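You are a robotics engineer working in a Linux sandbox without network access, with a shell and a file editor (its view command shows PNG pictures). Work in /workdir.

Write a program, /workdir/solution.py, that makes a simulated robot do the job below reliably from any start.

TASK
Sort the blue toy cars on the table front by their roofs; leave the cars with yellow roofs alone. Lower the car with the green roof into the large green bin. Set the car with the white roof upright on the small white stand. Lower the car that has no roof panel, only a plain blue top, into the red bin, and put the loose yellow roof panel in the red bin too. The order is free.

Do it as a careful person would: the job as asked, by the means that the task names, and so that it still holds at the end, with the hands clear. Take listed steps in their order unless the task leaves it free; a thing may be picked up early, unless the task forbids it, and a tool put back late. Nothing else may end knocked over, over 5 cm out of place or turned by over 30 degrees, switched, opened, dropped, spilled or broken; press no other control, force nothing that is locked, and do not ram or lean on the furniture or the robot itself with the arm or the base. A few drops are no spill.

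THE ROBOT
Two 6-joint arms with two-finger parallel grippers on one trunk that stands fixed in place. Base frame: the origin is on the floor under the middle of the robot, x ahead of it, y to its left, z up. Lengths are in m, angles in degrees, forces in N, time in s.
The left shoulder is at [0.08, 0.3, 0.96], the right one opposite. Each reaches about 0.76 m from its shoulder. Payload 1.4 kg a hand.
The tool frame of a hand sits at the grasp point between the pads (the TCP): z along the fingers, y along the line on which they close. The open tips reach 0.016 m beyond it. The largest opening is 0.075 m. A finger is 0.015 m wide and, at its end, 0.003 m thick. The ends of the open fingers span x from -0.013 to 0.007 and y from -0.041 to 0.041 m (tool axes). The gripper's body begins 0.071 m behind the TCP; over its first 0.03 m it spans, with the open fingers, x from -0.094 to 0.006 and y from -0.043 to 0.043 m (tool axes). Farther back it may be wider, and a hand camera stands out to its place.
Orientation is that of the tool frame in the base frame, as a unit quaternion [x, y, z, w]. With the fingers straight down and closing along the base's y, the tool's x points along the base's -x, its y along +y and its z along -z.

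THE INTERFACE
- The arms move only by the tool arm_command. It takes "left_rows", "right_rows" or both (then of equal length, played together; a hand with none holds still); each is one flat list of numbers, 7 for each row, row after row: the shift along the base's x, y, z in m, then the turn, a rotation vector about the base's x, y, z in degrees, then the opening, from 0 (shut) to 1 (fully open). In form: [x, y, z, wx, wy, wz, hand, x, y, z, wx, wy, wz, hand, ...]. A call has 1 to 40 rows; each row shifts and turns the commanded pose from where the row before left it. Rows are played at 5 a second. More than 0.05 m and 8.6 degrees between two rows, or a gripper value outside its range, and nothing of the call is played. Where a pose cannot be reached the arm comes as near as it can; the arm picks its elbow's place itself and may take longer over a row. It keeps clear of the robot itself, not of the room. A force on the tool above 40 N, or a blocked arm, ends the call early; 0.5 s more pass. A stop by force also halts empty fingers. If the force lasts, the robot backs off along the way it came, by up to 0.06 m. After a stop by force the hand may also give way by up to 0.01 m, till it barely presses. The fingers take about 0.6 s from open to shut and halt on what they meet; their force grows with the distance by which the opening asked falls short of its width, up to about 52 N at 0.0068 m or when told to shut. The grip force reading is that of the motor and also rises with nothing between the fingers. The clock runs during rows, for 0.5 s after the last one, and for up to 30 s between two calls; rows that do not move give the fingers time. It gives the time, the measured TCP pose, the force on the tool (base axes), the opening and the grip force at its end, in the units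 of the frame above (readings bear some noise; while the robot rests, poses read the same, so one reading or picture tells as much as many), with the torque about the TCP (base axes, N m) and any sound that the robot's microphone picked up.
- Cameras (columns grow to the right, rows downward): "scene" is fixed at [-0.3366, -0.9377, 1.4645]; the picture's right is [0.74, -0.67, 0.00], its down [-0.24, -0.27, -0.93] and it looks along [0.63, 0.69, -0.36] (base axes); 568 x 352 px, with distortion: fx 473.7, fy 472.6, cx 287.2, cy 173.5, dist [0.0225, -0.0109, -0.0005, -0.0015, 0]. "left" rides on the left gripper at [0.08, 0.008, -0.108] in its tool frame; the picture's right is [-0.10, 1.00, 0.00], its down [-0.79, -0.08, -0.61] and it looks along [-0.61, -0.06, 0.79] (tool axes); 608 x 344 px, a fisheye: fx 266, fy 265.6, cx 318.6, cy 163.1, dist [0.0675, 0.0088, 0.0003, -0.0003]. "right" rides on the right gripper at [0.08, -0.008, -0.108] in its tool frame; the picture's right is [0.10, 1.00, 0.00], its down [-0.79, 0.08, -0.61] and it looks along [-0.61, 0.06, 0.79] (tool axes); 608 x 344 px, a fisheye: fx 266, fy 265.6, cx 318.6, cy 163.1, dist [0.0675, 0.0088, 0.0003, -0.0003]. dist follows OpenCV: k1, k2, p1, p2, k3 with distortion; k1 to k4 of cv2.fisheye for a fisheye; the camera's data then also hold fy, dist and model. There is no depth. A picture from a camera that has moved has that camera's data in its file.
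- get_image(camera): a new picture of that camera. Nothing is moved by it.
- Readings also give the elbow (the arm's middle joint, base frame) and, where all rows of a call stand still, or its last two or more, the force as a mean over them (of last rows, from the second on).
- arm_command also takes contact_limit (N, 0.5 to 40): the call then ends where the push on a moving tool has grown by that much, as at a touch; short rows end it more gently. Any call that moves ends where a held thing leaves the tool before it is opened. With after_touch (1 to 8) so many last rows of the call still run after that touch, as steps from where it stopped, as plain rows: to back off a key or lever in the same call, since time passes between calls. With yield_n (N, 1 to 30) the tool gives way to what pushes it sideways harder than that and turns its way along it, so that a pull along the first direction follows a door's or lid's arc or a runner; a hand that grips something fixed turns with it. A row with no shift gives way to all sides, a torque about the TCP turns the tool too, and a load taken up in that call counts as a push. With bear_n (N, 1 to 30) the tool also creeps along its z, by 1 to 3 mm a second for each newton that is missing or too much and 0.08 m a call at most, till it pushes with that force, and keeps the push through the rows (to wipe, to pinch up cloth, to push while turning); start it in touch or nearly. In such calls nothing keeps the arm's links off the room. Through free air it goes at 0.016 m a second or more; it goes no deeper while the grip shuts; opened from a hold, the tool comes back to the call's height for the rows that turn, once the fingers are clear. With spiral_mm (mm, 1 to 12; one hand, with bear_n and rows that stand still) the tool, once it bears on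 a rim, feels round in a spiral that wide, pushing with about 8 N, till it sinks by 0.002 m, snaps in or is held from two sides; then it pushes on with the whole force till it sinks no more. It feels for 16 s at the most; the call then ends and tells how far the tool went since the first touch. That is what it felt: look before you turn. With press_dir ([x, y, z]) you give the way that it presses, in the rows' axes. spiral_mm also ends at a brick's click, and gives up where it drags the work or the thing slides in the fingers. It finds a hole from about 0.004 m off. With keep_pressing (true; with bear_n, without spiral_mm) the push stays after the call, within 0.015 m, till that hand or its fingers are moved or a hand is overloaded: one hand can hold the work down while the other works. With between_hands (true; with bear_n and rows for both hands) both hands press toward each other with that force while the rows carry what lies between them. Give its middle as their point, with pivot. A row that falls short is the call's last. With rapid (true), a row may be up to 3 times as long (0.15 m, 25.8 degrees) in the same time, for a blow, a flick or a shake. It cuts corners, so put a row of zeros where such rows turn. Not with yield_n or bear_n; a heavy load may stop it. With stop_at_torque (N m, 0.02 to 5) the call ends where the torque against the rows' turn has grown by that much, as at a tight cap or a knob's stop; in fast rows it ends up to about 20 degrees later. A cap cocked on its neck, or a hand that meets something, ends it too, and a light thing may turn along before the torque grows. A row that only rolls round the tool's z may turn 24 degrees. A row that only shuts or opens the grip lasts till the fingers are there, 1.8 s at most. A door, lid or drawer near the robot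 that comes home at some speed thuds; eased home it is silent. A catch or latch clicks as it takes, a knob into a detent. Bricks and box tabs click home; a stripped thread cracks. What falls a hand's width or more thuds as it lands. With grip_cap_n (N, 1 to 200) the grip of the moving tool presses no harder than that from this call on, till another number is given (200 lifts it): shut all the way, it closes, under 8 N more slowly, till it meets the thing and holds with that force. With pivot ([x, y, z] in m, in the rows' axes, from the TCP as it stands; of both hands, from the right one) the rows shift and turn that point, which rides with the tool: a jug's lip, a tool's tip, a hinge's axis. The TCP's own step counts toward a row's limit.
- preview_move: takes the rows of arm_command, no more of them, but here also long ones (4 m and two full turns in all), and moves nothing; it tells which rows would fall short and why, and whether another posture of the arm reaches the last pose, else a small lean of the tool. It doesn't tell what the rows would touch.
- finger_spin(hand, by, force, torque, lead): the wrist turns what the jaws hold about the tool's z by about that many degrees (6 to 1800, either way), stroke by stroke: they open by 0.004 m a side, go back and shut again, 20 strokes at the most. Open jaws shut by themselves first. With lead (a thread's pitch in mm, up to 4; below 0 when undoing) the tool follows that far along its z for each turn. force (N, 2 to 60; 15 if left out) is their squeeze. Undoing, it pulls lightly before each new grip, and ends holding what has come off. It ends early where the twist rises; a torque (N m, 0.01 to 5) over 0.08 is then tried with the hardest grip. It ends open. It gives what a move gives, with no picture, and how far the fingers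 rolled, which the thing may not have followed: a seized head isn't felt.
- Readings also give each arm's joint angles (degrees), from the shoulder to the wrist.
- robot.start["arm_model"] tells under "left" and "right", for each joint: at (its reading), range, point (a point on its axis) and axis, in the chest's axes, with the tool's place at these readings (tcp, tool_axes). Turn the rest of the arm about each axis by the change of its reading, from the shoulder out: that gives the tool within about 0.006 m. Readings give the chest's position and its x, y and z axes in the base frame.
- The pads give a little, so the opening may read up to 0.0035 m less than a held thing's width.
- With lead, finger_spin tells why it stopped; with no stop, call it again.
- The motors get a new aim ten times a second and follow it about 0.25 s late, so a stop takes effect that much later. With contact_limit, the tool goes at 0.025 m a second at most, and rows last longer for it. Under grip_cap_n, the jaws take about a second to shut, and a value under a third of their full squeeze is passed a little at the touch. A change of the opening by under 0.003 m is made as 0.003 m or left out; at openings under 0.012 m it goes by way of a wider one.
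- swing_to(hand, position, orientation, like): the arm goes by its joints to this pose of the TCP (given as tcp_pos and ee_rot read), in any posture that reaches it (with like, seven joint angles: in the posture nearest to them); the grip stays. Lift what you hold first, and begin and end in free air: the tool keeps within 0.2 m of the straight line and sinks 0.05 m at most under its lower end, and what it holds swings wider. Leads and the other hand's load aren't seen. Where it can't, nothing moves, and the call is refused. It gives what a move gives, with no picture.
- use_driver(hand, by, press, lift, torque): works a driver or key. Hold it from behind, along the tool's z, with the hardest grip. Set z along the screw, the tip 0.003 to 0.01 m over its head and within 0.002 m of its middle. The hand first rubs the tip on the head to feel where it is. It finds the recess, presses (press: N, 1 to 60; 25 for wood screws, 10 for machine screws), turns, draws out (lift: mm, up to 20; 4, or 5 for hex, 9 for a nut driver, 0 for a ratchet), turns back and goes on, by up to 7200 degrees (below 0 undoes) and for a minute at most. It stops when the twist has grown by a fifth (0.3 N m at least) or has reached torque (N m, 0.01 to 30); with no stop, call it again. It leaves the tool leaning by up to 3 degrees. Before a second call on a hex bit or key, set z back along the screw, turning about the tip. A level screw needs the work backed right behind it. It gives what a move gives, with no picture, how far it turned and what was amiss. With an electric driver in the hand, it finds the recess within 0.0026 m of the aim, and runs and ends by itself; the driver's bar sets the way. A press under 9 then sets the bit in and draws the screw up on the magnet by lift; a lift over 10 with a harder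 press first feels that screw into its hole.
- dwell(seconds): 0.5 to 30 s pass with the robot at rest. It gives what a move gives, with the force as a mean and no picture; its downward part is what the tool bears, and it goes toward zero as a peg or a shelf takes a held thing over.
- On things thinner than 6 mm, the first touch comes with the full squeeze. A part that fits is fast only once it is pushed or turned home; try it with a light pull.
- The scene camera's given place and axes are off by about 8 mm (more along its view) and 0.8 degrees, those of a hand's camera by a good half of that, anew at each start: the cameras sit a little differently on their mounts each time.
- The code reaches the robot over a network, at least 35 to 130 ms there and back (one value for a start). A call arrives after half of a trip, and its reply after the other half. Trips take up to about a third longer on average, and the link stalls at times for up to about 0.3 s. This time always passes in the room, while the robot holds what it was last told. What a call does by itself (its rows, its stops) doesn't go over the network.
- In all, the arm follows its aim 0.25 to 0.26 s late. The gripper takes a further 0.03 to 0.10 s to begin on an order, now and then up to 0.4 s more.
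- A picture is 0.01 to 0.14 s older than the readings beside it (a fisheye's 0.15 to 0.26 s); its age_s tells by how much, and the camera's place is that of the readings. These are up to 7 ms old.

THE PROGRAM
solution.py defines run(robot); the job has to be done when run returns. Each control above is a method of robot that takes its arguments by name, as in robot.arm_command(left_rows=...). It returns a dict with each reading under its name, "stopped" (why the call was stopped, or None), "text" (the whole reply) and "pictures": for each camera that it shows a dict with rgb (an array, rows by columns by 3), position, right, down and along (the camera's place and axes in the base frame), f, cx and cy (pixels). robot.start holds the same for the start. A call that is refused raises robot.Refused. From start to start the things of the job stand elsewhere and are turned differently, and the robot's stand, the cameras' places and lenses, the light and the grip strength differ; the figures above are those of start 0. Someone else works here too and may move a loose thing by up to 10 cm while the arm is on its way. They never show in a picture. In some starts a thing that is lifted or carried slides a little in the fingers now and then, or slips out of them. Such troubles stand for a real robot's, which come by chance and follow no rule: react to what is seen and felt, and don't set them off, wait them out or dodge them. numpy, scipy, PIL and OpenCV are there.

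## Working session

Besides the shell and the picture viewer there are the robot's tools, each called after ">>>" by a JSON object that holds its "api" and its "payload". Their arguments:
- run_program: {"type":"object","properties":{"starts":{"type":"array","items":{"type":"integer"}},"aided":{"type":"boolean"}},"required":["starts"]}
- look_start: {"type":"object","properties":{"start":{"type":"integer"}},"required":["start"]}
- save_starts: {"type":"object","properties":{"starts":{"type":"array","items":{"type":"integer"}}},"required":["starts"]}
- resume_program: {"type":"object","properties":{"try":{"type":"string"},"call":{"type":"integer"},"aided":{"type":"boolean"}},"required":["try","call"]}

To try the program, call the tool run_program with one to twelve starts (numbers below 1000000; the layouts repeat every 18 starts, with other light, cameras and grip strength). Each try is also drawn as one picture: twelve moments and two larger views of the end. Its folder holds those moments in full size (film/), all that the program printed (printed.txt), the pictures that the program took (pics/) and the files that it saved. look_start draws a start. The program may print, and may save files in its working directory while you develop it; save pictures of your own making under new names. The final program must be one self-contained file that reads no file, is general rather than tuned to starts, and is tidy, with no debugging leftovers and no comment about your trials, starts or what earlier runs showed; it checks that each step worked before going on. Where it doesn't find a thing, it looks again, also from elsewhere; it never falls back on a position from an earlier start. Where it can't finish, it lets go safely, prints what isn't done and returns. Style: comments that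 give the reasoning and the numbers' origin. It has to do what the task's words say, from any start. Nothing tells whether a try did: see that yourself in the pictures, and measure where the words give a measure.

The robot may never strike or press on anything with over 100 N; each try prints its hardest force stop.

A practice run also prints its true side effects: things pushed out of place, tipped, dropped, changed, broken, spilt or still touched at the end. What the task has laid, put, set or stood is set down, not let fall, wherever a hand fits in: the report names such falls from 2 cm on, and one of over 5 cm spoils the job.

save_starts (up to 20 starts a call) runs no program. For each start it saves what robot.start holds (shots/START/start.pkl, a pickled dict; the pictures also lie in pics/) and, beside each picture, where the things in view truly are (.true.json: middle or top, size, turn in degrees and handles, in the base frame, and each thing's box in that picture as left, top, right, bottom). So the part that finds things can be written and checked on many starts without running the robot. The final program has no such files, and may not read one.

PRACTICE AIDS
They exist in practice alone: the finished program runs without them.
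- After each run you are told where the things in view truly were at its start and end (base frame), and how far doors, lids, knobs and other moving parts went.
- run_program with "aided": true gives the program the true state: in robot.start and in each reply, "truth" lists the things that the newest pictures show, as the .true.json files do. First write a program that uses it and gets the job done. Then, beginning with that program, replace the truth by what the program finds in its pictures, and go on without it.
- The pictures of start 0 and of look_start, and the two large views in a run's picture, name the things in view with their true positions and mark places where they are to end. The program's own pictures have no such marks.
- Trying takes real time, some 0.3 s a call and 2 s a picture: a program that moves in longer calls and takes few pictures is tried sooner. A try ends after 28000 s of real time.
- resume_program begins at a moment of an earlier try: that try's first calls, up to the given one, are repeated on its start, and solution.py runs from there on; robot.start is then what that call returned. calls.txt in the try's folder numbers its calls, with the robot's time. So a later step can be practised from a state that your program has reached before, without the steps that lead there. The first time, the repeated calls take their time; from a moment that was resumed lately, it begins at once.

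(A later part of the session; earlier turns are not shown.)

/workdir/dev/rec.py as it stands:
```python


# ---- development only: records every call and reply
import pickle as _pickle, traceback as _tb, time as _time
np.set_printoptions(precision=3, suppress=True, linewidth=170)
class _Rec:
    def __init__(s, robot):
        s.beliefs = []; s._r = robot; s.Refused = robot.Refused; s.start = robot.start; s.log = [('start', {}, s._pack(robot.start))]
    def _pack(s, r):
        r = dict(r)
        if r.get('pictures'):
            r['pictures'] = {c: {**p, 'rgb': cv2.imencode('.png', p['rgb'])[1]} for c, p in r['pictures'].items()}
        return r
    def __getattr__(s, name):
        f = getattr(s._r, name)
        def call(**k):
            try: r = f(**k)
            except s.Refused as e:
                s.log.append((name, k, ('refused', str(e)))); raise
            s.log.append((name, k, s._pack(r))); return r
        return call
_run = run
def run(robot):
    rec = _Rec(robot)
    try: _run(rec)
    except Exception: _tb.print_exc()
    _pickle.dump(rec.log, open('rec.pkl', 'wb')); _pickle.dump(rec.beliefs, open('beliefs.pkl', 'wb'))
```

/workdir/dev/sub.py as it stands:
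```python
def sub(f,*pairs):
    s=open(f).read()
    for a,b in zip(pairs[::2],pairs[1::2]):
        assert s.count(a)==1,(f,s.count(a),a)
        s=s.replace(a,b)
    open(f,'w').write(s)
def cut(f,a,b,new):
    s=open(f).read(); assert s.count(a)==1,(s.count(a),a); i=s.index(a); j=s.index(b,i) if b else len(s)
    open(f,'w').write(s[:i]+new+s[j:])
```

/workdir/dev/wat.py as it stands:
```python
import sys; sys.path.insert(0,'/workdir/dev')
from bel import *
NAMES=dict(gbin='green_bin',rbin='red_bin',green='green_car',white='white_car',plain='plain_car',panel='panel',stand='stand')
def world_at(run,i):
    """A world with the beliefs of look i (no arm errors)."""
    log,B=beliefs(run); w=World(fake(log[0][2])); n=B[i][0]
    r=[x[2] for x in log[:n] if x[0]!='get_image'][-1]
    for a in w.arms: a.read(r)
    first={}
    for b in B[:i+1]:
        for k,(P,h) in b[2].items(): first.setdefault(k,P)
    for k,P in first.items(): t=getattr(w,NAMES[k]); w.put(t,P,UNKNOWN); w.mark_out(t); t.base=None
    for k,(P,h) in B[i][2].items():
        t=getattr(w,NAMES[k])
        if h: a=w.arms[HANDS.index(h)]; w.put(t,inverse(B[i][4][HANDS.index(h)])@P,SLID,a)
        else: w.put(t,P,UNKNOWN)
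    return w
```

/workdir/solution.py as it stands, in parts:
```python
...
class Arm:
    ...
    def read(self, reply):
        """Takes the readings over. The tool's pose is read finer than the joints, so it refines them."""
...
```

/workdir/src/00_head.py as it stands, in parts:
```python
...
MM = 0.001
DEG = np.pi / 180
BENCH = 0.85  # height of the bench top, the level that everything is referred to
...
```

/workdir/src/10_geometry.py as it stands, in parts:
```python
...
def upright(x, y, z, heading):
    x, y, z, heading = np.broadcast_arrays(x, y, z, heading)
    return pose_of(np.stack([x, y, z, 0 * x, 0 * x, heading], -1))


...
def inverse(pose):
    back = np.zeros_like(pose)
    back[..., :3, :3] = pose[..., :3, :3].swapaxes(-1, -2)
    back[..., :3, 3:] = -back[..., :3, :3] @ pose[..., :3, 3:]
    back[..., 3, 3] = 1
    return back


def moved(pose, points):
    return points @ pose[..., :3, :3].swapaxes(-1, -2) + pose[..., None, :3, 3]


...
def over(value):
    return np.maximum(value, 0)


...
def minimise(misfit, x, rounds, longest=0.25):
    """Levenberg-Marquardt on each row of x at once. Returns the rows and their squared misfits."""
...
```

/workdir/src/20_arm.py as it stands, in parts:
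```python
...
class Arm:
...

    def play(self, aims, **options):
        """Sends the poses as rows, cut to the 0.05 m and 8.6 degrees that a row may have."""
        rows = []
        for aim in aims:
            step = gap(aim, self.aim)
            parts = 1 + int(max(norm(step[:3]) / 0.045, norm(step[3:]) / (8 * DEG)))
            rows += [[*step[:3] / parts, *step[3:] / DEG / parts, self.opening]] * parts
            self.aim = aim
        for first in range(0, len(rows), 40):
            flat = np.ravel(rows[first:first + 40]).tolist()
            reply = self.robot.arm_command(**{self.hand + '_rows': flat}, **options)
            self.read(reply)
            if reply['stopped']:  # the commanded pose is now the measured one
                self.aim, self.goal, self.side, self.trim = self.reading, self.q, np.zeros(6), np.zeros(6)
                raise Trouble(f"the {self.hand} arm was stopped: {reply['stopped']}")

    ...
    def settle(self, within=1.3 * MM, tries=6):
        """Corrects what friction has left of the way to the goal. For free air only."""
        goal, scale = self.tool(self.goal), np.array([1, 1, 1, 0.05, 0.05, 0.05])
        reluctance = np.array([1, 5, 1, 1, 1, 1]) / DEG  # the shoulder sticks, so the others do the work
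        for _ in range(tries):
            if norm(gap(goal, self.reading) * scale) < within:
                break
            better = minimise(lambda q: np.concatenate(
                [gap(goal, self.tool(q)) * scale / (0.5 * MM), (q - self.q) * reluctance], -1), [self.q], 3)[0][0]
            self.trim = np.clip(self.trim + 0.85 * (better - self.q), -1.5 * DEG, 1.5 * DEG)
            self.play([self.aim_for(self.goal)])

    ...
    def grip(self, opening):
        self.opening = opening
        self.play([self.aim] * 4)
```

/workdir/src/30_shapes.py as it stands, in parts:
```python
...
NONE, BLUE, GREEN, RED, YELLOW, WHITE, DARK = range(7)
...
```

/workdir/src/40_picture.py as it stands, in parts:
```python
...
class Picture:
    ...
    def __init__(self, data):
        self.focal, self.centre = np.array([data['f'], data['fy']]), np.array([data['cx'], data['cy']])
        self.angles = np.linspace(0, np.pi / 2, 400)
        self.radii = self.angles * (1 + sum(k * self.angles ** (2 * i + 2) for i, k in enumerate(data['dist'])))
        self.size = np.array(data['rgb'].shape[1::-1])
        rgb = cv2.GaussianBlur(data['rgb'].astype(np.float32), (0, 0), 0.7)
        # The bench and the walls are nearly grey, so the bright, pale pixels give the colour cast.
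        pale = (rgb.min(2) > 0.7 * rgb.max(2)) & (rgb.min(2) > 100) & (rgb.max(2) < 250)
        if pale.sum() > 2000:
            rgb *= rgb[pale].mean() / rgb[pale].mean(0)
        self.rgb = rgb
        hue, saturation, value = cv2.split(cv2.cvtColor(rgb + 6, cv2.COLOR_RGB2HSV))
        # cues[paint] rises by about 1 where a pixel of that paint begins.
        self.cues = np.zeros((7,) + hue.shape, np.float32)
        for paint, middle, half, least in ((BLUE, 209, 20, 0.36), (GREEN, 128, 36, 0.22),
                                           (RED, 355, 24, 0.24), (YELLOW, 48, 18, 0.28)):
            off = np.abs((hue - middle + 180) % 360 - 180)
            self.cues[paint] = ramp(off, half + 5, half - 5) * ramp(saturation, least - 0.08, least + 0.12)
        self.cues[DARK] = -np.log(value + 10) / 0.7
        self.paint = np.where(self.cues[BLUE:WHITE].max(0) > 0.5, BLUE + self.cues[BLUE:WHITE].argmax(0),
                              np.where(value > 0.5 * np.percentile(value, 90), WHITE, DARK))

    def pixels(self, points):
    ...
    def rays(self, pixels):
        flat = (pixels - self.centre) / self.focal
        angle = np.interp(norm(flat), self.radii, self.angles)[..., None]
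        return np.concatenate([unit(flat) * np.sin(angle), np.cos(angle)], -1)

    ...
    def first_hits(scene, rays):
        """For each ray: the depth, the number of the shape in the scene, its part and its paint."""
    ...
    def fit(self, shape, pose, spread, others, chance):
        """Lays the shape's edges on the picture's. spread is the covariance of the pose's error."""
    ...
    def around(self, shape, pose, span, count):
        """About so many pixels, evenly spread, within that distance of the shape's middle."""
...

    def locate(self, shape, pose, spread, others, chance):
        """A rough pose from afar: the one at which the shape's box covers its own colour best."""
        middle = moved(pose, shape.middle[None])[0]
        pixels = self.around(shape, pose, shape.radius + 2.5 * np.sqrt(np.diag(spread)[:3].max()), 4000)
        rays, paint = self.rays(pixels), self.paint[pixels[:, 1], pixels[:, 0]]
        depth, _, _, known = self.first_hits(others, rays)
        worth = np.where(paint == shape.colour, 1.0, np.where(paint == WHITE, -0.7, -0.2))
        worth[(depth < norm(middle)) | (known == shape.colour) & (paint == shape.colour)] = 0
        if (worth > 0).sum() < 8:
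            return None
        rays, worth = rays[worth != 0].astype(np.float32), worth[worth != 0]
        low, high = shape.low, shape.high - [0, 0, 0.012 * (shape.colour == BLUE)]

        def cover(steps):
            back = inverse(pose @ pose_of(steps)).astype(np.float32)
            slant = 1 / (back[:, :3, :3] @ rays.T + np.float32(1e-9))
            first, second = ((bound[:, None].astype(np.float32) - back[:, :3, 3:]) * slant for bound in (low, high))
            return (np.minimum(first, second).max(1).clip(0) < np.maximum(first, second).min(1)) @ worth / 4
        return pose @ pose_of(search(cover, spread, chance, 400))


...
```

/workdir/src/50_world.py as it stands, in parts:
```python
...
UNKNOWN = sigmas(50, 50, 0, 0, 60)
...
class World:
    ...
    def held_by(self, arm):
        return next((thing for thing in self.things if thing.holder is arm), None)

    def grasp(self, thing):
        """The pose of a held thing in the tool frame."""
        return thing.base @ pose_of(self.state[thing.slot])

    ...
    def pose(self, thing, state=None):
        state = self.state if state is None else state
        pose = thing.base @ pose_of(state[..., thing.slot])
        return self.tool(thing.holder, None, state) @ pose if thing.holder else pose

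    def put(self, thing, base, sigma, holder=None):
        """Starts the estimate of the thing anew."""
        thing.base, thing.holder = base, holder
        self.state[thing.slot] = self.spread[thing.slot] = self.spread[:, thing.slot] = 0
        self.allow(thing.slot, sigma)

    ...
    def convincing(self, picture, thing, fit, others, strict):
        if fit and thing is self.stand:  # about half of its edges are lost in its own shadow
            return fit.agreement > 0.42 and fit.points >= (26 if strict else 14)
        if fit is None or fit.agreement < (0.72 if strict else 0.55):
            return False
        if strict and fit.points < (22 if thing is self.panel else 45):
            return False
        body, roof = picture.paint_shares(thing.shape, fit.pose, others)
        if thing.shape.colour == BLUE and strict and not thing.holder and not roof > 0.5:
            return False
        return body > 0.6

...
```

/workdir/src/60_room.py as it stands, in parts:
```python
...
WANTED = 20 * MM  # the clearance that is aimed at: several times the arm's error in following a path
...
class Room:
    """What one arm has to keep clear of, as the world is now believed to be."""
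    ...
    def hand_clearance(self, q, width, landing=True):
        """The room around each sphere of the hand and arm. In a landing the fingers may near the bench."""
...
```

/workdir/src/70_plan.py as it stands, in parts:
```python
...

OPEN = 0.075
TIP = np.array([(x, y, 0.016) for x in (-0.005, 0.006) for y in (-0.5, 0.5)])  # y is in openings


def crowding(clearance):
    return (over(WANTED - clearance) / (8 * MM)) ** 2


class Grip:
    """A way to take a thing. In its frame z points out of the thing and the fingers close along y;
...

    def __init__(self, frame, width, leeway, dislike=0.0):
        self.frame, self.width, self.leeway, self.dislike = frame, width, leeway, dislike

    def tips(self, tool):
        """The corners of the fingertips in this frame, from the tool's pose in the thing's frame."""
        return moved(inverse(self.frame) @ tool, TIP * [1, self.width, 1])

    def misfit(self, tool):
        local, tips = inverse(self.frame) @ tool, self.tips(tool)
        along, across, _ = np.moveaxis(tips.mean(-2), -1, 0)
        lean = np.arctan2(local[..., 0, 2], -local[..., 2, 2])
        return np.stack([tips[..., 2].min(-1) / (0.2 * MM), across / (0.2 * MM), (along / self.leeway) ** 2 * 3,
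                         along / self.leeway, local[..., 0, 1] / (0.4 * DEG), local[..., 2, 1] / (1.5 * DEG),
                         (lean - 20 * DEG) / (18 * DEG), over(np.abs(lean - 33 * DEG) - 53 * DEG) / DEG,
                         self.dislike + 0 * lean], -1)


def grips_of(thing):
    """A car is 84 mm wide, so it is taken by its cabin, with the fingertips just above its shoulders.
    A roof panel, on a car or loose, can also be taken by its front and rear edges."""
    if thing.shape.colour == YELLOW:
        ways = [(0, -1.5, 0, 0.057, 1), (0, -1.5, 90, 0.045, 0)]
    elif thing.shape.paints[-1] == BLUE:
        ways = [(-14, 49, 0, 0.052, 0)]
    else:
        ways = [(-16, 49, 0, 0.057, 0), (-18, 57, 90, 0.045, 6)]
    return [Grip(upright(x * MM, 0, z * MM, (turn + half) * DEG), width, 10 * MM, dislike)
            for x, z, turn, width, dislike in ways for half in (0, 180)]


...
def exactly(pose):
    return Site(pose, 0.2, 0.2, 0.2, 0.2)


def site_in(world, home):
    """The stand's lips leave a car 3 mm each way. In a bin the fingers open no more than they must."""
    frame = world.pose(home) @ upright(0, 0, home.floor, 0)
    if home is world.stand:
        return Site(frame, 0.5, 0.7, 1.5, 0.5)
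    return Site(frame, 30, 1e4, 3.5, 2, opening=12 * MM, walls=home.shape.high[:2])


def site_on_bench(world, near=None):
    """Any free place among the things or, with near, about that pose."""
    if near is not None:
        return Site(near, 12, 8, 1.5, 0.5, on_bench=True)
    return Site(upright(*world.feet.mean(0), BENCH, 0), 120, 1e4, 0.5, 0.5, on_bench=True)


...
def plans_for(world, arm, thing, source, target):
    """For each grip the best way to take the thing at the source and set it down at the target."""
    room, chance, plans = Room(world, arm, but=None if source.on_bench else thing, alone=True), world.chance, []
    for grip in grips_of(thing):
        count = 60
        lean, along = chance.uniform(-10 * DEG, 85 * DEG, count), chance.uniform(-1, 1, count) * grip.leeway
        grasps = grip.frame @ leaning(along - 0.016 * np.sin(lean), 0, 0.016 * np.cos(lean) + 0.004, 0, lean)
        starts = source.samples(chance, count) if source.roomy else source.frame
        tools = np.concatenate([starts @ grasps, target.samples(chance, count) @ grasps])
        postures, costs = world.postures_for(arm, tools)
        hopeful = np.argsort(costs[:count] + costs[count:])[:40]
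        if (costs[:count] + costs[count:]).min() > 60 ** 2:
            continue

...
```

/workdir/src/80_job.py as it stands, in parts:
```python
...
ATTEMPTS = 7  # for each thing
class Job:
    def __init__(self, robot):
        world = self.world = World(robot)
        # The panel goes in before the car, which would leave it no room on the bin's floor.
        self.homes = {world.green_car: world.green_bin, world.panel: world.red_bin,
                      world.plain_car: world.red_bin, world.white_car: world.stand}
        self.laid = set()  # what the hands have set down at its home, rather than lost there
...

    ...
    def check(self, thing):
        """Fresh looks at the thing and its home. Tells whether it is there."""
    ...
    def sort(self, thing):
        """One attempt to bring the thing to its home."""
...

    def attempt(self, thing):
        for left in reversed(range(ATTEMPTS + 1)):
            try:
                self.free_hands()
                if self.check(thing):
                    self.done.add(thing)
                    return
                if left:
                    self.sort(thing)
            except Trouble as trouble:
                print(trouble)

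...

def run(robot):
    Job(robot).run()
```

```bash
cd /workdir && python - <<'E'
import sys; sys.path.insert(0,'/workdir/dev')
from sub import *
sub('src/40_picture.py','''        self.paint = np.where(self.cues[BLUE:WHITE].max(0) > 0.5, BLUE + self.cues[BLUE:WHITE].argmax(0),
                              np.where(value > 0.5 * np.percentile(value, 90), WHITE, DARK))
''','''        self.brightness = value / np.percentile(value, 90)  # about 1 on the white bench
        self.paint = np.where(self.cues[BLUE:WHITE].max(0) > 0.5, BLUE + self.cues[BLUE:WHITE].argmax(0),
                              np.where(self.brightness > 0.5, WHITE, DARK))
''',
'''    def locate(self, shape,''','''    def bright_around(self, shape, pose, others):
        """Whether three quarters of the shape and its surroundings are nearly as bright as the bench."""
        pixels = self.around(shape, pose, 1.3 * shape.radius, 2500)
        pixels = pixels[self.first_hits(others, self.rays(pixels))[1] < 0]
        return len(pixels) > 50 and np.percentile(self.brightness[pixels[:, 1], pixels[:, 0]], 25) > 0.7

    def locate(self, shape,''')
sub('src/50_world.py','''        if fit and thing is self.stand:  # about half of its edges are lost in its own shadow
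            return fit.agreement > 0.42 and fit.points >= (26 if strict else 14)
''','''        if fit and thing is self.stand:
            # About half of its edges are lost in its own shadow. As many could be those of a dark rail.
            return fit.agreement > 0.42 and fit.points >= (26 if strict else 14) and (
                not strict or picture.bright_around(thing.shape, fit.pose, others))
''')
sub('src/20_arm.py','''        reluctance = np.array([1, 5, 1, 1, 1, 1]) / DEG  # the shoulder sticks, so the others do the work
''','','''            better = minimise(lambda q: np.concatenate(
''','''            # The shoulder sticks most. The others do the work of any joint that has not answered so far.
            reluctance = np.array([1, 5, 1, 1, 1, 1]) / DEG * (1 + (self.trim / (0.7 * DEG)) ** 2)
            better = minimise(lambda q: np.concatenate(
''','-1.5 * DEG, 1.5 * DEG)','-2.5 * DEG, 2.5 * DEG)',
'''            reply = self.robot.arm_command(**{self.hand + '_rows': flat}, **options)
''','''            reply = self.robot.arm_command(**{self.hand + '_rows': flat})
''','def play(self, aims, **options):','def play(self, aims):')
sub('src/70_plan.py','''    def __init__(self, frame, width, leeway, dislike=0.0):
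        self.frame, self.width, self.leeway, self.dislike = frame, width, leeway, dislike
''','''    def __init__(self, frame, width, dislike, pillar):
        self.frame, self.width, self.dislike = frame, width, dislike
        self.pillar = pillar  # so far behind the origin a leaning finger would meet something wider
''',
'''        return np.stack([tips[..., 2].min(-1) / (0.2 * MM), across / (0.2 * MM), (along / self.leeway) ** 2 * 3,
                         along / self.leeway, local''','''        behind = 11 * MM * np.tan(np.minimum(lean, 85 * DEG)) - tips[..., 0].min(-1)  # at the roof's height
        return np.stack([tips[..., 2].min(-1) / (0.2 * MM), across / (0.2 * MM), (along / LEEWAY) ** 2 * 3,
                         along / LEEWAY, over(behind - self.pillar) / (0.5 * MM), local''',
'''        ways = [(0, -1.5, 0, 0.057, 1), (0, -1.5, 90, 0.045, 0)]''','''        ways = [(0, -1.5, 0, 0.057, 1, 1), (0, -1.5, 90, 0.045, 0, 1)]''',
'''        ways = [(-14, 49, 0, 0.052, 0)]''','''        ways = [(-15, 49, 0, 0.052, 0, 0.015)]''',
'''[(-16, 49, 0, 0.057, 0), (-18, 57, 90, 0.045, 6)]''','''[(-16, 49, 0, 0.057, 0, 1), (-18, 57, 90, 0.045, 6, 1)]''',
'''    return [Grip(upright(x * MM, 0, z * MM, (turn + half) * DEG), width, 10 * MM, dislike)
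            for x, z, turn, width, dislike in ways for half in (0, 180)]''','''    return [Grip(upright(x * MM, 0, z * MM, (turn + half) * DEG), *rest)
            for x, z, turn, *rest in ways for half in (0, 180)]''',
'''OPEN = 0.075
''','''OPEN = 0.075
LEEWAY = 10 * MM  # how far along a roof the fingers may be from its middle
''','* grip.leeway','* LEEWAY',
'''    return (over(WANTED - clearance) / (8 * MM)) ** 2
''','''    """The misfit for too little room. It grows gently at first, and steeply in the last 2 mm."""
    return (over(WANTED - clearance) / (8 * MM)) ** 2 + over(2 * MM - clearance) / (0.5 * MM)
''')
f='src/80_job.py'
cut(f,'    def attempt(self, thing):','def run(robot):','''    def attempt(self, step, *arguments):
        """Tries a step. Tells whether it went through."""
        try:
            step(*arguments)
        except Trouble as trouble:
            print(trouble)
            return False
        return True

    def withdraw(self):
        """Empties the hands and draws the arms back. One arm may be in the other's way, hence two rounds."""
        for _ in range(2):
            self.attempt(self.free_hands)
            for arm in self.world.arms:
                if not self.world.held_by(arm):
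                    self.attempt(self.make_way, arm)

    def advance(self, thing, may_move):
        if self.check(thing):
            self.done.add(thing)
        elif may_move:
            self.sort(thing)

    def run(self):
        self.attempt(self.survey)
        for thing in self.homes:
            for left in range(ATTEMPTS, -1, -1):
                if thing in self.done or any(each.holder for each in self.homes):
                    break
                if not self.attempt(self.advance, thing, left > 0):
                    self.withdraw()
        self.withdraw()
        for thing, home in self.homes.items():
            if thing not in self.done:
                print(f'NOT done: {thing.name} has not been brought to {home.name}')
            elif thing not in self.laid:
                print(f'NOT done as asked: {thing.name} got to {home.name} without being set down there')
            else:
                print(f'Done: {thing.name} has been set down in its place, {home.name}')


''')
E
grep -c "the left hand did not" runs/026_start64/trace.txt; grep "^clear" runs/026_start55/trace.txt; cat > /tmp/a.py <<'E'
import sys; sys.path.insert(0,"/workdir/dev")
from wat import *
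w=world_at('026_start55',40)
for a in w.arms: a.q=a.rest
def d(p,t,a,b):
    R=Room(w,p.arm,but=t,alone=True); c=[R.hand_clearance(q,min(OPEN,p.grip.width+s.opening)).min()/MM for q,s in zip(p.postures,(a,b))]
    L=inverse(p.grip.frame)@p.grasp; tips=moved(p.grasp,TIP*[1,.05,1])/MM
    print(p.arm.hand,'cost %.0f lean %.0f side %.1f x %.0f'%(p.cost,np.arctan2(L[0,2],-L[2,2])/DEG,L[2,1]/DEG,tips[:,0].mean()),'rear' if p.grasp[0,2]>0 else 'front',np.round(c))
t=w.plain_car
for a,b in ((exactly(w.pose(t)),site_in(w,w.red_bin)),(site_on_bench(w),site_in(w,w.red_bin))):
    for p in plans_for(w,w.arms[0],t,a,b): d(p,t,a,b)
t=w.panel; w.put(t,upright(.588,.06,BENCH,0),UNKNOWN)
for a,b in ((exactly(w.pose(t)),site_in(w,w.red_bin)),(site_on_bench(w),site_in(w,w.red_bin))):
    for p in plans_for(w,w.arms[0],t,a,b): d(p,t,a,b)
E
export OMP_NUM_THREADS=1; python /tmp/a.py
```

```text
3
clear 25 8 plan green right cost 24 width 57 lean 30  -> 
clear 29 9 plan plain left cost 34 width 52 lean 61 bench -> 
clear 47 35 plan plain right cost 6 width 52 lean 59  -> bench
clear 13 1 plan panel left cost 145 width 45 lean 48  -> 
clear 17 -2 plan panel left cost 161 width 45 lean 45 bench -> 
clear 14 15 plan panel left cost 15 width 45 lean 47  -> bench
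clear 51 5 plan plain left cost 61 width 52 lean 52  -> 
clear 80 7 plan plain left cost 50 width 52 lean 40 bench -> 
clear 44 44 plan plain left cost 4 width 52 lean 55  -> bench
clear 53 5 plan plain left cost 57 width 52 lean 51  -> 
clear 48 5 plan plain left cost 82 width 52 lean 53 bench -> 
clear 47 47 plan plain left cost 4 width 52 lean 53  -> bench
clear 51 5 plan plain left cost 57 width 52 lean 50  -> 
clear 30 -0 plan plain left cost 515 width 52 lean 21 bench -> 
clear 47 47 plan plain left cost 11 width 52 lean 53  -> bench
clear 10 30 plan white left cost 62 width 45 lean 72 bench -> 
clear 30 15 plan white right cost 5 width 57 lean 53  -> bench
clear 9 26 plan white left cost 79 width 45 lean 73  -> 
left cost 92 lean 51 side -4.8 x -17 front [52.  4.]
left cost 34 lean 44 side 1.7 x -11 rear [72.  9.]
left cost 50 lean 39 side 2.3 x -13 front [84.  7.]
left cost 39 lean 47 side 0.4 x 4 rear [13.  7.]
left cost 94 lean -21 side -8.4 x -0 rear [38.  4.]
left cost 138 lean 47 side 4.0 x -0 rear [14.  2.]
left cost 259 lean -4 side -9.5 x 9 front [37.  3.]
left cost 151 lean 37 side -3.5 x 6 front [38.  2.]
left cost 147 lean 47 side -3.5 x 0 rear [13.  2.]
left cost 357 lean -16 side -11.4 x 0 front [29.  4.]
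```

```bash
cd /workdir && ls && wc -l src/* && cat build.sh && ./build.sh && python -c "import ast;ast.parse(open('solution.py').read())"
```

```text
__pycache__
build.sh
dev
pics
runs
shots
solution.py
src
start0
truthlist.py
v
   14 src/00_head.py
   97 src/10_geometry.py
  140 src/20_arm.py
  179 src/30_shapes.py
  212 src/40_picture.py
  392 src/50_world.py
  151 src/60_room.py
  172 src/70_plan.py
  333 src/80_job.py
 1690 total
#!/bin/sh
cd /workdir
if [ "$1" = final ]; then cat src/*.py > solution.py; else cat src/*.py dev/trace.py dev/rec.py > solution.py; fi
python -m py_compile solution.py && wc -l solution.py
1746 solution.py
```

```bash
cd /workdir && cat src/00_head* src/10_geometry* src/20_arm* src/30_shapes*
```

```text
"""Sorts the toy cars on the bench by their roofs."""
import cv2
import numpy as np
from scipy.spatial import ConvexHull
from scipy.spatial.transform import Rotation

HANDS = ('left', 'right')
MM = 0.001
DEG = np.pi / 180
BENCH = 0.85  # height of the bench top, the level that everything is referred to


class Trouble(Exception):
    """A step could not be done; the text says why."""


# ---------------------------------------------------------------- geometry
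# Poses are 4 x 4 matrices. All helpers also take whole arrays of them.

def norm(v):
    return np.sqrt(np.einsum('...i,...i->...', v, v))


def unit(v):
    return v / (norm(v)[..., None] + 1e-12)


def pose_of(step):
    """The pose with this shift (first three numbers) and rotation vector (last three)."""
    step = np.asarray(step, float)
    pose = np.zeros(step.shape[:-1] + (4, 4))
    turn = Rotation.from_rotvec(step[..., 3:].reshape(-1, 3)).as_matrix()
    pose[..., :3, :3] = turn.reshape(step.shape[:-1] + (3, 3))
    pose[..., :3, 3] = step[..., :3]
    pose[..., 3, 3] = 1
    return pose


def step_of(pose):
    """The inverse of pose_of."""
    turn = Rotation.from_matrix(pose[..., :3, :3].reshape(-1, 3, 3)).as_rotvec()
    return np.concatenate([pose[..., :3, 3], turn.reshape(pose.shape[:-2] + (3,))], -1)


def pose_from(position, axes):
    pose = np.eye(4)
    pose[:3, :3] = Rotation.from_matrix(np.transpose(axes)).as_matrix()
    pose[:3, 3] = position
    return pose


def upright(x, y, z, heading):
    x, y, z, heading = np.broadcast_arrays(x, y, z, heading)
    return pose_of(np.stack([x, y, z, 0 * x, 0 * x, heading], -1))


def leaning(x, y, z, heading, lean):
    """A hand with its fingers down, then leant so that they point toward the heading."""
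    lean = np.asarray(lean, float)[..., None]
    return upright(x, y, z, heading) @ pose_of((np.pi - lean) * [0, 0, 0, 0, 1, 0])


def heading_of(pose):
    return np.arctan2(pose[..., 1, 0], pose[..., 0, 0])


def inverse(pose):
    back = np.zeros_like(pose)
    back[..., :3, :3] = pose[..., :3, :3].swapaxes(-1, -2)
    back[..., :3, 3:] = -back[..., :3, :3] @ pose[..., :3, 3:]
    back[..., 3, 3] = 1
    return back


def moved(pose, points):
    return points @ pose[..., :3, :3].swapaxes(-1, -2) + pose[..., None, :3, 3]


def gap(goal, pose):
    """Shift and turn, in the base's axes, that lead from the pose to the goal."""
    change = goal @ inverse(pose)
    change[..., :3, 3] = goal[..., :3, 3] - pose[..., :3, 3]
    return step_of(change)


def over(value):
    return np.maximum(value, 0)


def joined(*terms):
    """Misfits of many kinds as one vector. The first term has the full number of axes."""
    return np.concatenate([t if t.ndim == terms[0].ndim else t[..., None] for t in terms], -1)


def minimise(misfit, x, rounds, longest=0.25):
    """Levenberg-Marquardt on each row of x at once. Returns the rows and their squared misfits."""
    x = np.array(x, float)
    eye, nudge = np.eye(x.shape[1]), 2e-4
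    damping = np.full(len(x), 10.0)
    now = misfit(x[:, None])[:, 0]
    for _ in range(rounds):
        slope = (misfit(x[:, None] + nudge * eye) - now[:, None]) / nudge
        step = -np.linalg.solve(slope @ slope.swapaxes(1, 2) + damping[:, None, None] * eye,
                                slope @ now[..., None])[..., 0]
        step *= np.minimum(1, longest / (np.abs(step).max(1, keepdims=True) + 1e-12))
        trial = misfit((x + step)[:, None])[:, 0]
        better = norm(trial) < norm(now)
        x[better] += step[better]
        now[better] = trial[better]
        damping = np.where(better, damping / 3, damping * 8)
    return x, norm(now) ** 2


# ---------------------------------------------------------------- the arms

JOINTS = [0, 1, 3, 4, 5, 6]  # the third of the seven listed joints does not move
STIFFNESS = np.array([80, 80, 80, 10, 10, 10.0])  # N m/rad, from the sag under a load
# By so much a joint trails its command through friction; the shoulder's grows with the reach (per m).
DEAD_BAND = np.array([0.2, 0.0, 0.25, 0.35, 0.25, 0.25]) * DEG
SHOULDER_BAND = np.array([0, 1.2, 0, 0, 0, 0]) * DEG
STRAIGHT_ELBOW = 14 * DEG  # the elbow's reading with the arm stretched
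LEVER = np.array([1, 1, 1, 0.15, 0.15, 0.15])  # a turn counts as the shift it gives at 0.15 m


class Arm:
    """One arm's kinematics, and its motion along paths of joint angles."""

    def __init__(self, robot, hand):
        self.robot, self.hand = robot, hand
        start = robot.start
        model = start['arm_model'][hand]
        chest = pose_from(start['chest position'], start['chest axes'])
        self.home = np.array(model['at'])[JOINTS] * DEG
        self.limits = np.array(model['range'])[JOINTS].T * DEG
        # With the elbow nearer to straight, the joints' friction can read as 40 N and stop the arm.
        self.limits[0, 2] = STRAIGHT_ELBOW + 9 * DEG
        self.points = moved(chest, np.array(model['point'])[JOINTS])
        self.axes = unit(np.array(model['axis'])[JOINTS] @ chest[:3, :3].T)
        self.home_tool = chest @ pose_from(model['tcp'], model['tool_axes'])
        self.twists = np.zeros((6, 4, 4))
        self.twists[:, :3, :3] = np.cross(np.eye(3), self.axes[:, None])
        self.twists[:, :3, 3] = np.cross(self.points, self.axes)

        self.read(start)
        picture = start['pictures'][hand]
        self.mount = inverse(self.reading) @ pose_from(
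            picture['position'], [picture['right'], picture['down'], picture['along']])
        self.aim = self.reading  # the commanded pose, from which the next row starts
        self.goal = self.q  # the joint angles last asked for
        self.side = np.zeros(6)  # which way each joint last moved
        self.trim = np.zeros(6)  # what the last corrections added to the command
        self.opening = 1.0
        self.weight, self.weight_at = 0.0, np.zeros(3)  # the load, and where in the tool it acts

    def links(self, q):
        """How each link has been displaced from the model's posture at these joint angles."""
        turn = (q - self.home)[..., None, None]
        links = np.eye(4) + np.sin(turn) * self.twists + (1 - np.cos(turn)) * (self.twists @ self.twists)
        for joint in range(1, 6):
            links[..., joint, :, :] = links[..., joint - 1, :, :] @ links[..., joint, :, :]
        return links

    def tool(self, q):
        return self.links(q)[..., 5, :, :] @ self.home_tool

    def strain(self, q):
        """A misfit that sets in 12 degrees before a joint's limit and is steep in the last 4."""
        spare = np.minimum(q - self.limits[0], self.limits[1] - q)
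        return over(12 * DEG - spare) / (4 * DEG) + over(4 * DEG - spare) / (0.3 * DEG)

    @staticmethod
    def stretch(q):
        """A misfit for less than 15 mm of reach to spare. Upper arm and forearm are 0.516 m together."""
        return over(15 * MM - 0.516 * (1 - np.cos((q[..., 2] - STRAIGHT_ELBOW) / 2))) / (3 * MM)

    def read(self, reply):
        """Takes the readings over. The tool's pose is read finer than the joints, so it refines them."""
        axes = Rotation.from_quat(reply[self.hand + '_ee_rot']).as_matrix().T
        self.reading = pose_from(reply[self.hand + '_tcp_pos'], axes)
        self.width = reply[self.hand + '_gripper_width']
        rough = np.array(reply[self.hand + '_joint angles'])[JOINTS] * DEG
        self.q = minimise(lambda q: np.concatenate(
            [gap(self.reading, self.tool(q)) * LEVER / (0.15 * MM), (q - rough) / (0.3 * DEG)], -1),
            [rough], 2)[0][0]

    def aim_for(self, q):
        """The command that brings the soft joints to rest at q, against friction and the load."""
        links = self.links(q)
        centre = moved(links[5] @ self.home_tool, self.weight_at[None])
        axes = (links[:, :3, :3] @ self.axes[..., None])[..., 0]
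        points = moved(links, self.points[:, None])[:, 0]
        torque = (np.cross(centre - points, [0, 0, self.weight]) * axes).sum(1)
        band = DEAD_BAND + SHOULDER_BAND * norm((centre[0] - points[1])[:2])
        return self.tool(np.clip(q + self.side * band + self.trim + torque / STIFFNESS, *self.limits))

    def play(self, aims):
        """Sends the poses as rows, cut to the 0.05 m and 8.6 degrees that a row may have."""
        rows = []
        for aim in aims:
            step = gap(aim, self.aim)
            parts = 1 + int(max(norm(step[:3]) / 0.045, norm(step[3:]) / (8 * DEG)))
            rows += [[*step[:3] / parts, *step[3:] / DEG / parts, self.opening]] * parts
            self.aim = aim
        for first in range(0, len(rows), 40):
            flat = np.ravel(rows[first:first + 40]).tolist()
            reply = self.robot.arm_command(**{self.hand + '_rows': flat})
            self.read(reply)
            if reply['stopped']:  # the commanded pose is now the measured one
                self.aim, self.goal, self.side, self.trim = self.reading, self.q, np.zeros(6), np.zeros(6)
                raise Trouble(f"the {self.hand} arm was stopped: {reply['stopped']}")

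    def follow(self, path, pace=1.0):
        """Goes through the postures, at about 0.12 m/s and 25 degrees/s times the pace."""
        aims, last = [], self.q
        for corner in path:
            shift = norm(gap(self.tool(corner), self.tool(last))[:3])
            parts = 1 + int(max(shift / 0.025, np.abs(corner - last).max() / (5 * DEG)) / pace)
            side = np.where(np.abs(corner - last) > 0.15 * DEG, np.sign(corner - last), self.side)
            # A correction holds near where it was made, and only until its joint turns back.
            self.trim *= (side == self.side) * np.exp(-np.abs(corner - last).max() / (15 * DEG))
            self.side = side
            aims += [self.aim_for(q) for q in np.linspace(last, corner, parts + 1)[1:]]
            last = corner
        self.goal = last
        self.play(aims + aims[-1:])

    def settle(self, within=1.3 * MM, tries=6):
        """Corrects what friction has left of the way to the goal. For free air only."""
        goal, scale = self.tool(self.goal), np.array([1, 1, 1, 0.05, 0.05, 0.05])
        for _ in range(tries):
            if norm(gap(goal, self.reading) * scale) < within:
                break
            # The shoulder sticks most. The others do the work of any joint that has not answered so far.
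            reluctance = np.array([1, 5, 1, 1, 1, 1]) / DEG * (1 + (self.trim / (0.7 * DEG)) ** 2)
            better = minimise(lambda q: np.concatenate(
                [gap(goal, self.tool(q)) * scale / (0.5 * MM), (q - self.q) * reluctance], -1), [self.q], 3)[0][0]
            self.trim = np.clip(self.trim + 0.85 * (better - self.q), -2.5 * DEG, 2.5 * DEG)
            self.play([self.aim_for(self.goal)])

    def sink(self, q):
        """The last millimetres down to q. Friction may swallow half of them, so they are made up for;
        if the hand rests on something, the soft arm turns that into 3 N at the most."""
        self.follow([q], 0.3)
        for _ in range(2):
            short = self.reading[2, 3] - self.tool(q)[2, 3]
            if short > 2.5 * MM:
                self.play([upright(0, 0, -min(short, 6 * MM), 0) @ self.aim])

    def grip(self, opening):
        self.opening = opening
        self.play([self.aim] * 4)


# ---------------------------------------------------------------- the shapes of things
# Each shape is a set of painted convex parts. The sizes, in mm, were measured in close pictures.
# A thing's frame lies on the ground under its middle, with x toward its front and z up.

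NONE, BLUE, GREEN, RED, YELLOW, WHITE, DARK = range(7)


class Shape:
    def __init__(self, parts, colour=NONE, blocks=None):
        self.colour = colour  # the paint that covers most of it
        self.paints = np.array([paint for paint, _ in parts])
        self.parts = [np.array(points, float) * MM for _, points in parts]
        planes, firsts, edges, sides, owners = [], [], [], [], []
        for number, points in enumerate(self.parts):
            hull = ConvexHull(points)
            _, kept, face = np.unique(hull.equations.round(5) + 0.0, axis=0, return_index=True, return_inverse=True)
            face = face.ravel() + len(planes)
            firsts.append(len(planes))
            planes += list(hull.equations[kept])
            for triangle, corner in np.argwhere(face[:, None] < face[hull.neighbors]):
                edges.append(points[np.delete(hull.simplices[triangle], corner)])
                sides.append((face[triangle], face[hull.neighbors[triangle, corner]]))
                owners.append(number)
        self.planes, self.firsts = np.array(planes, np.float32), firsts
        self.edges, self.sides, self.owners = np.array(edges), np.array(sides), np.array(owners)
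        self.ahead = 2 * MM * (self.paints != colour) * (colour == BLUE)  # a car's flat details win a tie
        corners = np.vstack(self.parts)
        self.low, self.high = corners.min(0), corners.max(0)
        self.middle = (self.low + self.high) / 2
        self.radius = norm(corners - self.middle).max()
        self.corners = corners[ConvexHull(corners).vertices]
        blocks = [np.array(points) * MM for points in blocks] if blocks else [corners]
        self.blocks = np.array([(points.min(0), points.max(0)) for points in blocks]).swapaxes(0, 1)

    def distance(self, points):
        """From each point to the nearest of the blocks that stand for the shape; below 0 inside."""
        distance = norm(points - self.middle) - self.radius
        near = distance < 0.1
        out = np.maximum(self.blocks[0] - points[near, None], points[near, None] - self.blocks[1])
        distance[near] = (norm(np.maximum(out, 0)) + np.minimum(out.max(-1), 0)).min(-1)
        return distance

    def cast(self, pose, rays):
        """How far each ray from the camera goes to the shape (inf: it misses), and the part it meets."""
        depth, part = np.full(len(rays), np.inf), np.zeros(len(rays), int)
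        eye, rays = inverse(pose)[:3, 3], rays @ pose[:3, :3]
        way = self.middle - eye
        near = (norm(way) < self.radius) | (norm(np.cross(rays, way)) < self.radius) & (rays @ way > 0)
        if near.any():
            slope = rays[near].astype(np.float32) @ self.planes[:, :3].T + np.float32(1e-9)
            reach = -(self.planes @ np.append(eye, 1).astype(np.float32)) / slope
            enter = np.maximum.reduceat(np.where(slope < 0, reach, -np.inf), self.firsts, axis=1)
            leave = np.minimum.reduceat(np.where(slope < 0, np.inf, reach), self.firsts, axis=1)
            enter[(enter > leave) | (enter < 0)] = np.inf
            depth[near], part[near] = enter.min(1), (enter - self.ahead).argmin(1)
        return depth, part


def box(xs, ys, zs):
    return [(x, y, z) for x in xs for y in ys for z in zs]


def other_side(points):
    return [(x, -y, z) for x, y, z in points]


def both_sides(points):
    return list(points) + other_side(points)


def ring(radius, corners):
    angle = (np.arange(corners) + 0.5) * 2 * np.pi / corners
    return zip(radius * np.cos(angle), radius * np.sin(angle))


def screw(x, z):
    return [(x + a, b, z - down) for a, b in ring(SIZE['screw'][0], 8) for down in (0, 1.5)]


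def wheel_disc(x, radius, ys):
    return [(x + a, y, 17 + b) for a, b in ring(radius, 16 if radius > 8 else 8) for y in ys]


def roof_panel(paint, x, z):
    """The parts of a panel: four tabs, and on them a thin plate of 45 by 57 mm with round corners."""
    near, far, inner, outer, high = SIZE['tabs']
    signs = [(a, b) for a in (-1, 1) for b in (-1, 1)]
    tabs = [box((x + a * near, x + a * far), (b * inner, b * outer), (z, z + high)) for a, b in signs]
    plate = [(x + a * u, b * v, z + w) for u, v, w in SIZE['panel'] for a, b in signs]
    return [(paint, points) for points in tabs + [plate]]


SIZE = dict(
    nose=[(82, 12.5, 14), (81.5, 12.5, 27), (78.5, 30.5, 11.5), (79, 29.5, 29), (73, 20, 37.5), (69.5, 39, 10.5), (71, 39.5, 30.5), (67, 33, 38.5), (48, 40, 8), (49, 42.5, 32), (48.5, 36, 43), (48, 15, 43)],
    doors=[(19.5, 36, 9), (20, 39, 29), (19, 36.5, 40.5), (18.5, 28.5, 47), (-25, 36, 8.5), (-24.5, 39.5, 28.5), (-25, 37.5, 41), (-25, 28, 46)],
    tail=[(-52, 40, 8), (-51.5, 42.5, 32.5), (-52.5, 35.5, 45.5), (-72, 38, 9.5), (-72.5, 40, 34.5), (-73, 31.5, 45), (-78, 31, 12), (-79, 30.5, 38), (-80.5, 14, 14.5), (-81, 14.5, 41)],
    cabin=[(20, 32, 45.5), (-52, 30, 45), (5.5, 25.5, 60.5), (-39, 25, 59.5)],
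    side=[(7, 29.5, 46.5), (-34.5, 28.5, 47), (0.5, 27, 57), (-32, 26.5, 56.5)],
    screen=[(18.5, 24, 47), (8, 20.5, 57)],
    rear=[(-52.5, 24, 46), (-39, 20, 58)],
    panel=[(22.5, 23, 4), (20.5, 26, 4.5), (14.5, 28.5, 4.5), (22.5, 22.5, 5.5), (20, 25.5, 5.5), (15, 28, 5.5), (19, 12, 7)],
    tabs=[5, 13, 26.5, 28, 4.5],
    grille=[(82, 13.5, 17), (82, 13.5, 22.5)],
    screw=[4.5],
    screws=[(-24, 65), (33, 47)],
    plain_screw=[(-24.5, 65.5)],
    wheels=[48.5, -51, 17, 32, 42.5, 11.5, 4.5],
    roof=[-18.5, 57.5],
    bin=[116.5, 74.5, 112.5, 70, 124.5, 68, 10.5, 3, 5],
    label=[53, 31.5, 56],
    stand=[85, 25, 38, 4, 4, 8, 14, 41.5, 3.5, 3],
    foot=[12, 12, 25, 26.5, 2.5],
    tip=[(6, 2.5, 16.5), (-5.5, 2.5, 17.5), (6.5, 6.5, -10), (-19, 5, 1)],
    root=[(7, 21.5, -47.5), (-41, 8, -33.5), (-54, 20, -51)],
)


def car_shape(roof):
    """A car with a roof panel of that paint, or with none (BLUE). The roof is its last part."""
    S = SIZE
    parts = [(BLUE, both_sides(p)) for p in (S['nose'] + S['doors'][:4], S['doors'], S['doors'][4:] + S['tail'], S['cabin'])]
    for pane in (S['screen'], S['rear'], S['grille']):
        parts.append((DARK, both_sides([(x - np.sign(x) * back, y, z) for x, y, z in pane for back in (0, 0.5)])))
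    one_side = [(DARK, [(x, y - back, z) for x, y, z in S['side'] for back in (0, 0.5)])]
    front, rear, radius, inner, outer, rim, hub = S['wheels']
    for x in (front, rear):
        one_side += [(DARK, wheel_disc(x, radius, (inner, outer))), (WHITE, wheel_disc(x, rim, (outer, outer + 0.3))),
                     (RED, wheel_disc(x, hub, (outer, outer + 1.2)))]
    parts += one_side + [(paint, other_side(points)) for paint, points in one_side]
    parts += [(RED, screw(*S['screws'][1])), (RED, screw(*(S['plain_screw'] if roof == BLUE else S['screws'])[0]))]
    parts += [(BLUE, box((-36, 3), (-22, 22), (59, 60.5)))] if roof == BLUE else roof_panel(roof, *S['roof'])
    blocks = [box((-81, 82), (-42, 42), (0, 46)), box((-46, 13), (-29, 29), (46, 65))]
    return Shape(parts, BLUE, blocks)


def bin_shape(paint):
    """An open bin that widens a little upward. Its front wall is low and bears a white label."""
    top_x, top_y, foot_x, foot_y, height, front, post, wall, floor = SIZE['bin']

    def piece(xs, ys, zs):  # x and y as at the rim
        return [(x - np.sign(x) * (top_x - foot_x) * (1 - z / height), y - np.sign(y) * (top_y - foot_y) * (1 - z / height), z)
                for x, y, z in box(xs, ys, zs)]
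    side = [piece((-top_x, top_x), (top_y - wall, top_y), (0, height)),
            piece((top_x - wall, top_x), (top_y - post, top_y), (front, height))]
    pieces = side + [other_side(points) for points in side] + [
        piece((-top_x, wall - top_x), (-top_y, top_y), (0, height)),
        piece((top_x - wall, top_x), (-top_y, top_y), (0, front)),
        piece((-top_x, 15 - top_x), (-top_y, top_y), (107, 111))]  # a ledge along the back wall
    half, low, high = SIZE['label']
    label = piece((top_x - 1, top_x + 0.5), (-half, half), (low, high))
    bottom = piece((-top_x, top_x), (-top_y, top_y), (0, floor))
    return Shape([(paint, points) for points in pieces + [bottom]] + [(WHITE, label)], paint, pieces)


def stand_shape():
    """A plate on a pedestal, with a lip at each end and a lipped tab at each side. It is as white as
    the bench; what shows are its upright faces, which are darker. So each piece is dark with a white top."""
    length, width, top, thick, lip, lip_height, tab, tab_out, tab_height, tab_lip = SIZE['stand']
    pieces = [((-length - lip, length + lip), (-width, width), top - thick, top),
              ((-tab, tab), (-tab_out - tab_lip, tab_out + tab_lip), top - thick, top)]
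    for sign in (-1, 1):
        pieces += [((sign * length, sign * (length + lip)), (-width, width), top, top + lip_height),
                   ((-tab, tab), (sign * tab_out, sign * (tab_out + tab_lip)), top, top + tab_height)]
    x, y = SIZE['foot'][2:4]
    return Shape([(DARK, box(xs, ys, (low, high - 0.1))) for xs, ys, low, high in pieces] +
                 [(WHITE, box(xs, ys, (high - 0.1, high))) for xs, ys, _, high in pieces] +
                 [(NONE, box((-x, x), (-y, y), (0, 3)))])


def fingers_shape(width):
    """The two fingers in the tool frame, that far apart."""
    pieces = [SIZE['tip'], SIZE['tip'][2:] + SIZE['root']]
    pieces = [[(x, width / MM / 2 + y * out, z) for x, y, z in points for out in (0, 1)] for points in pieces]
    return Shape([(DARK, points) for points in pieces + [other_side(points) for points in pieces]])


HAND_BODY = Shape([(DARK, box((-94, 9), (-66, 66), (-75, -48))), (DARK, box((-94, 9), (-45, 45), (-190, -75)))])
```

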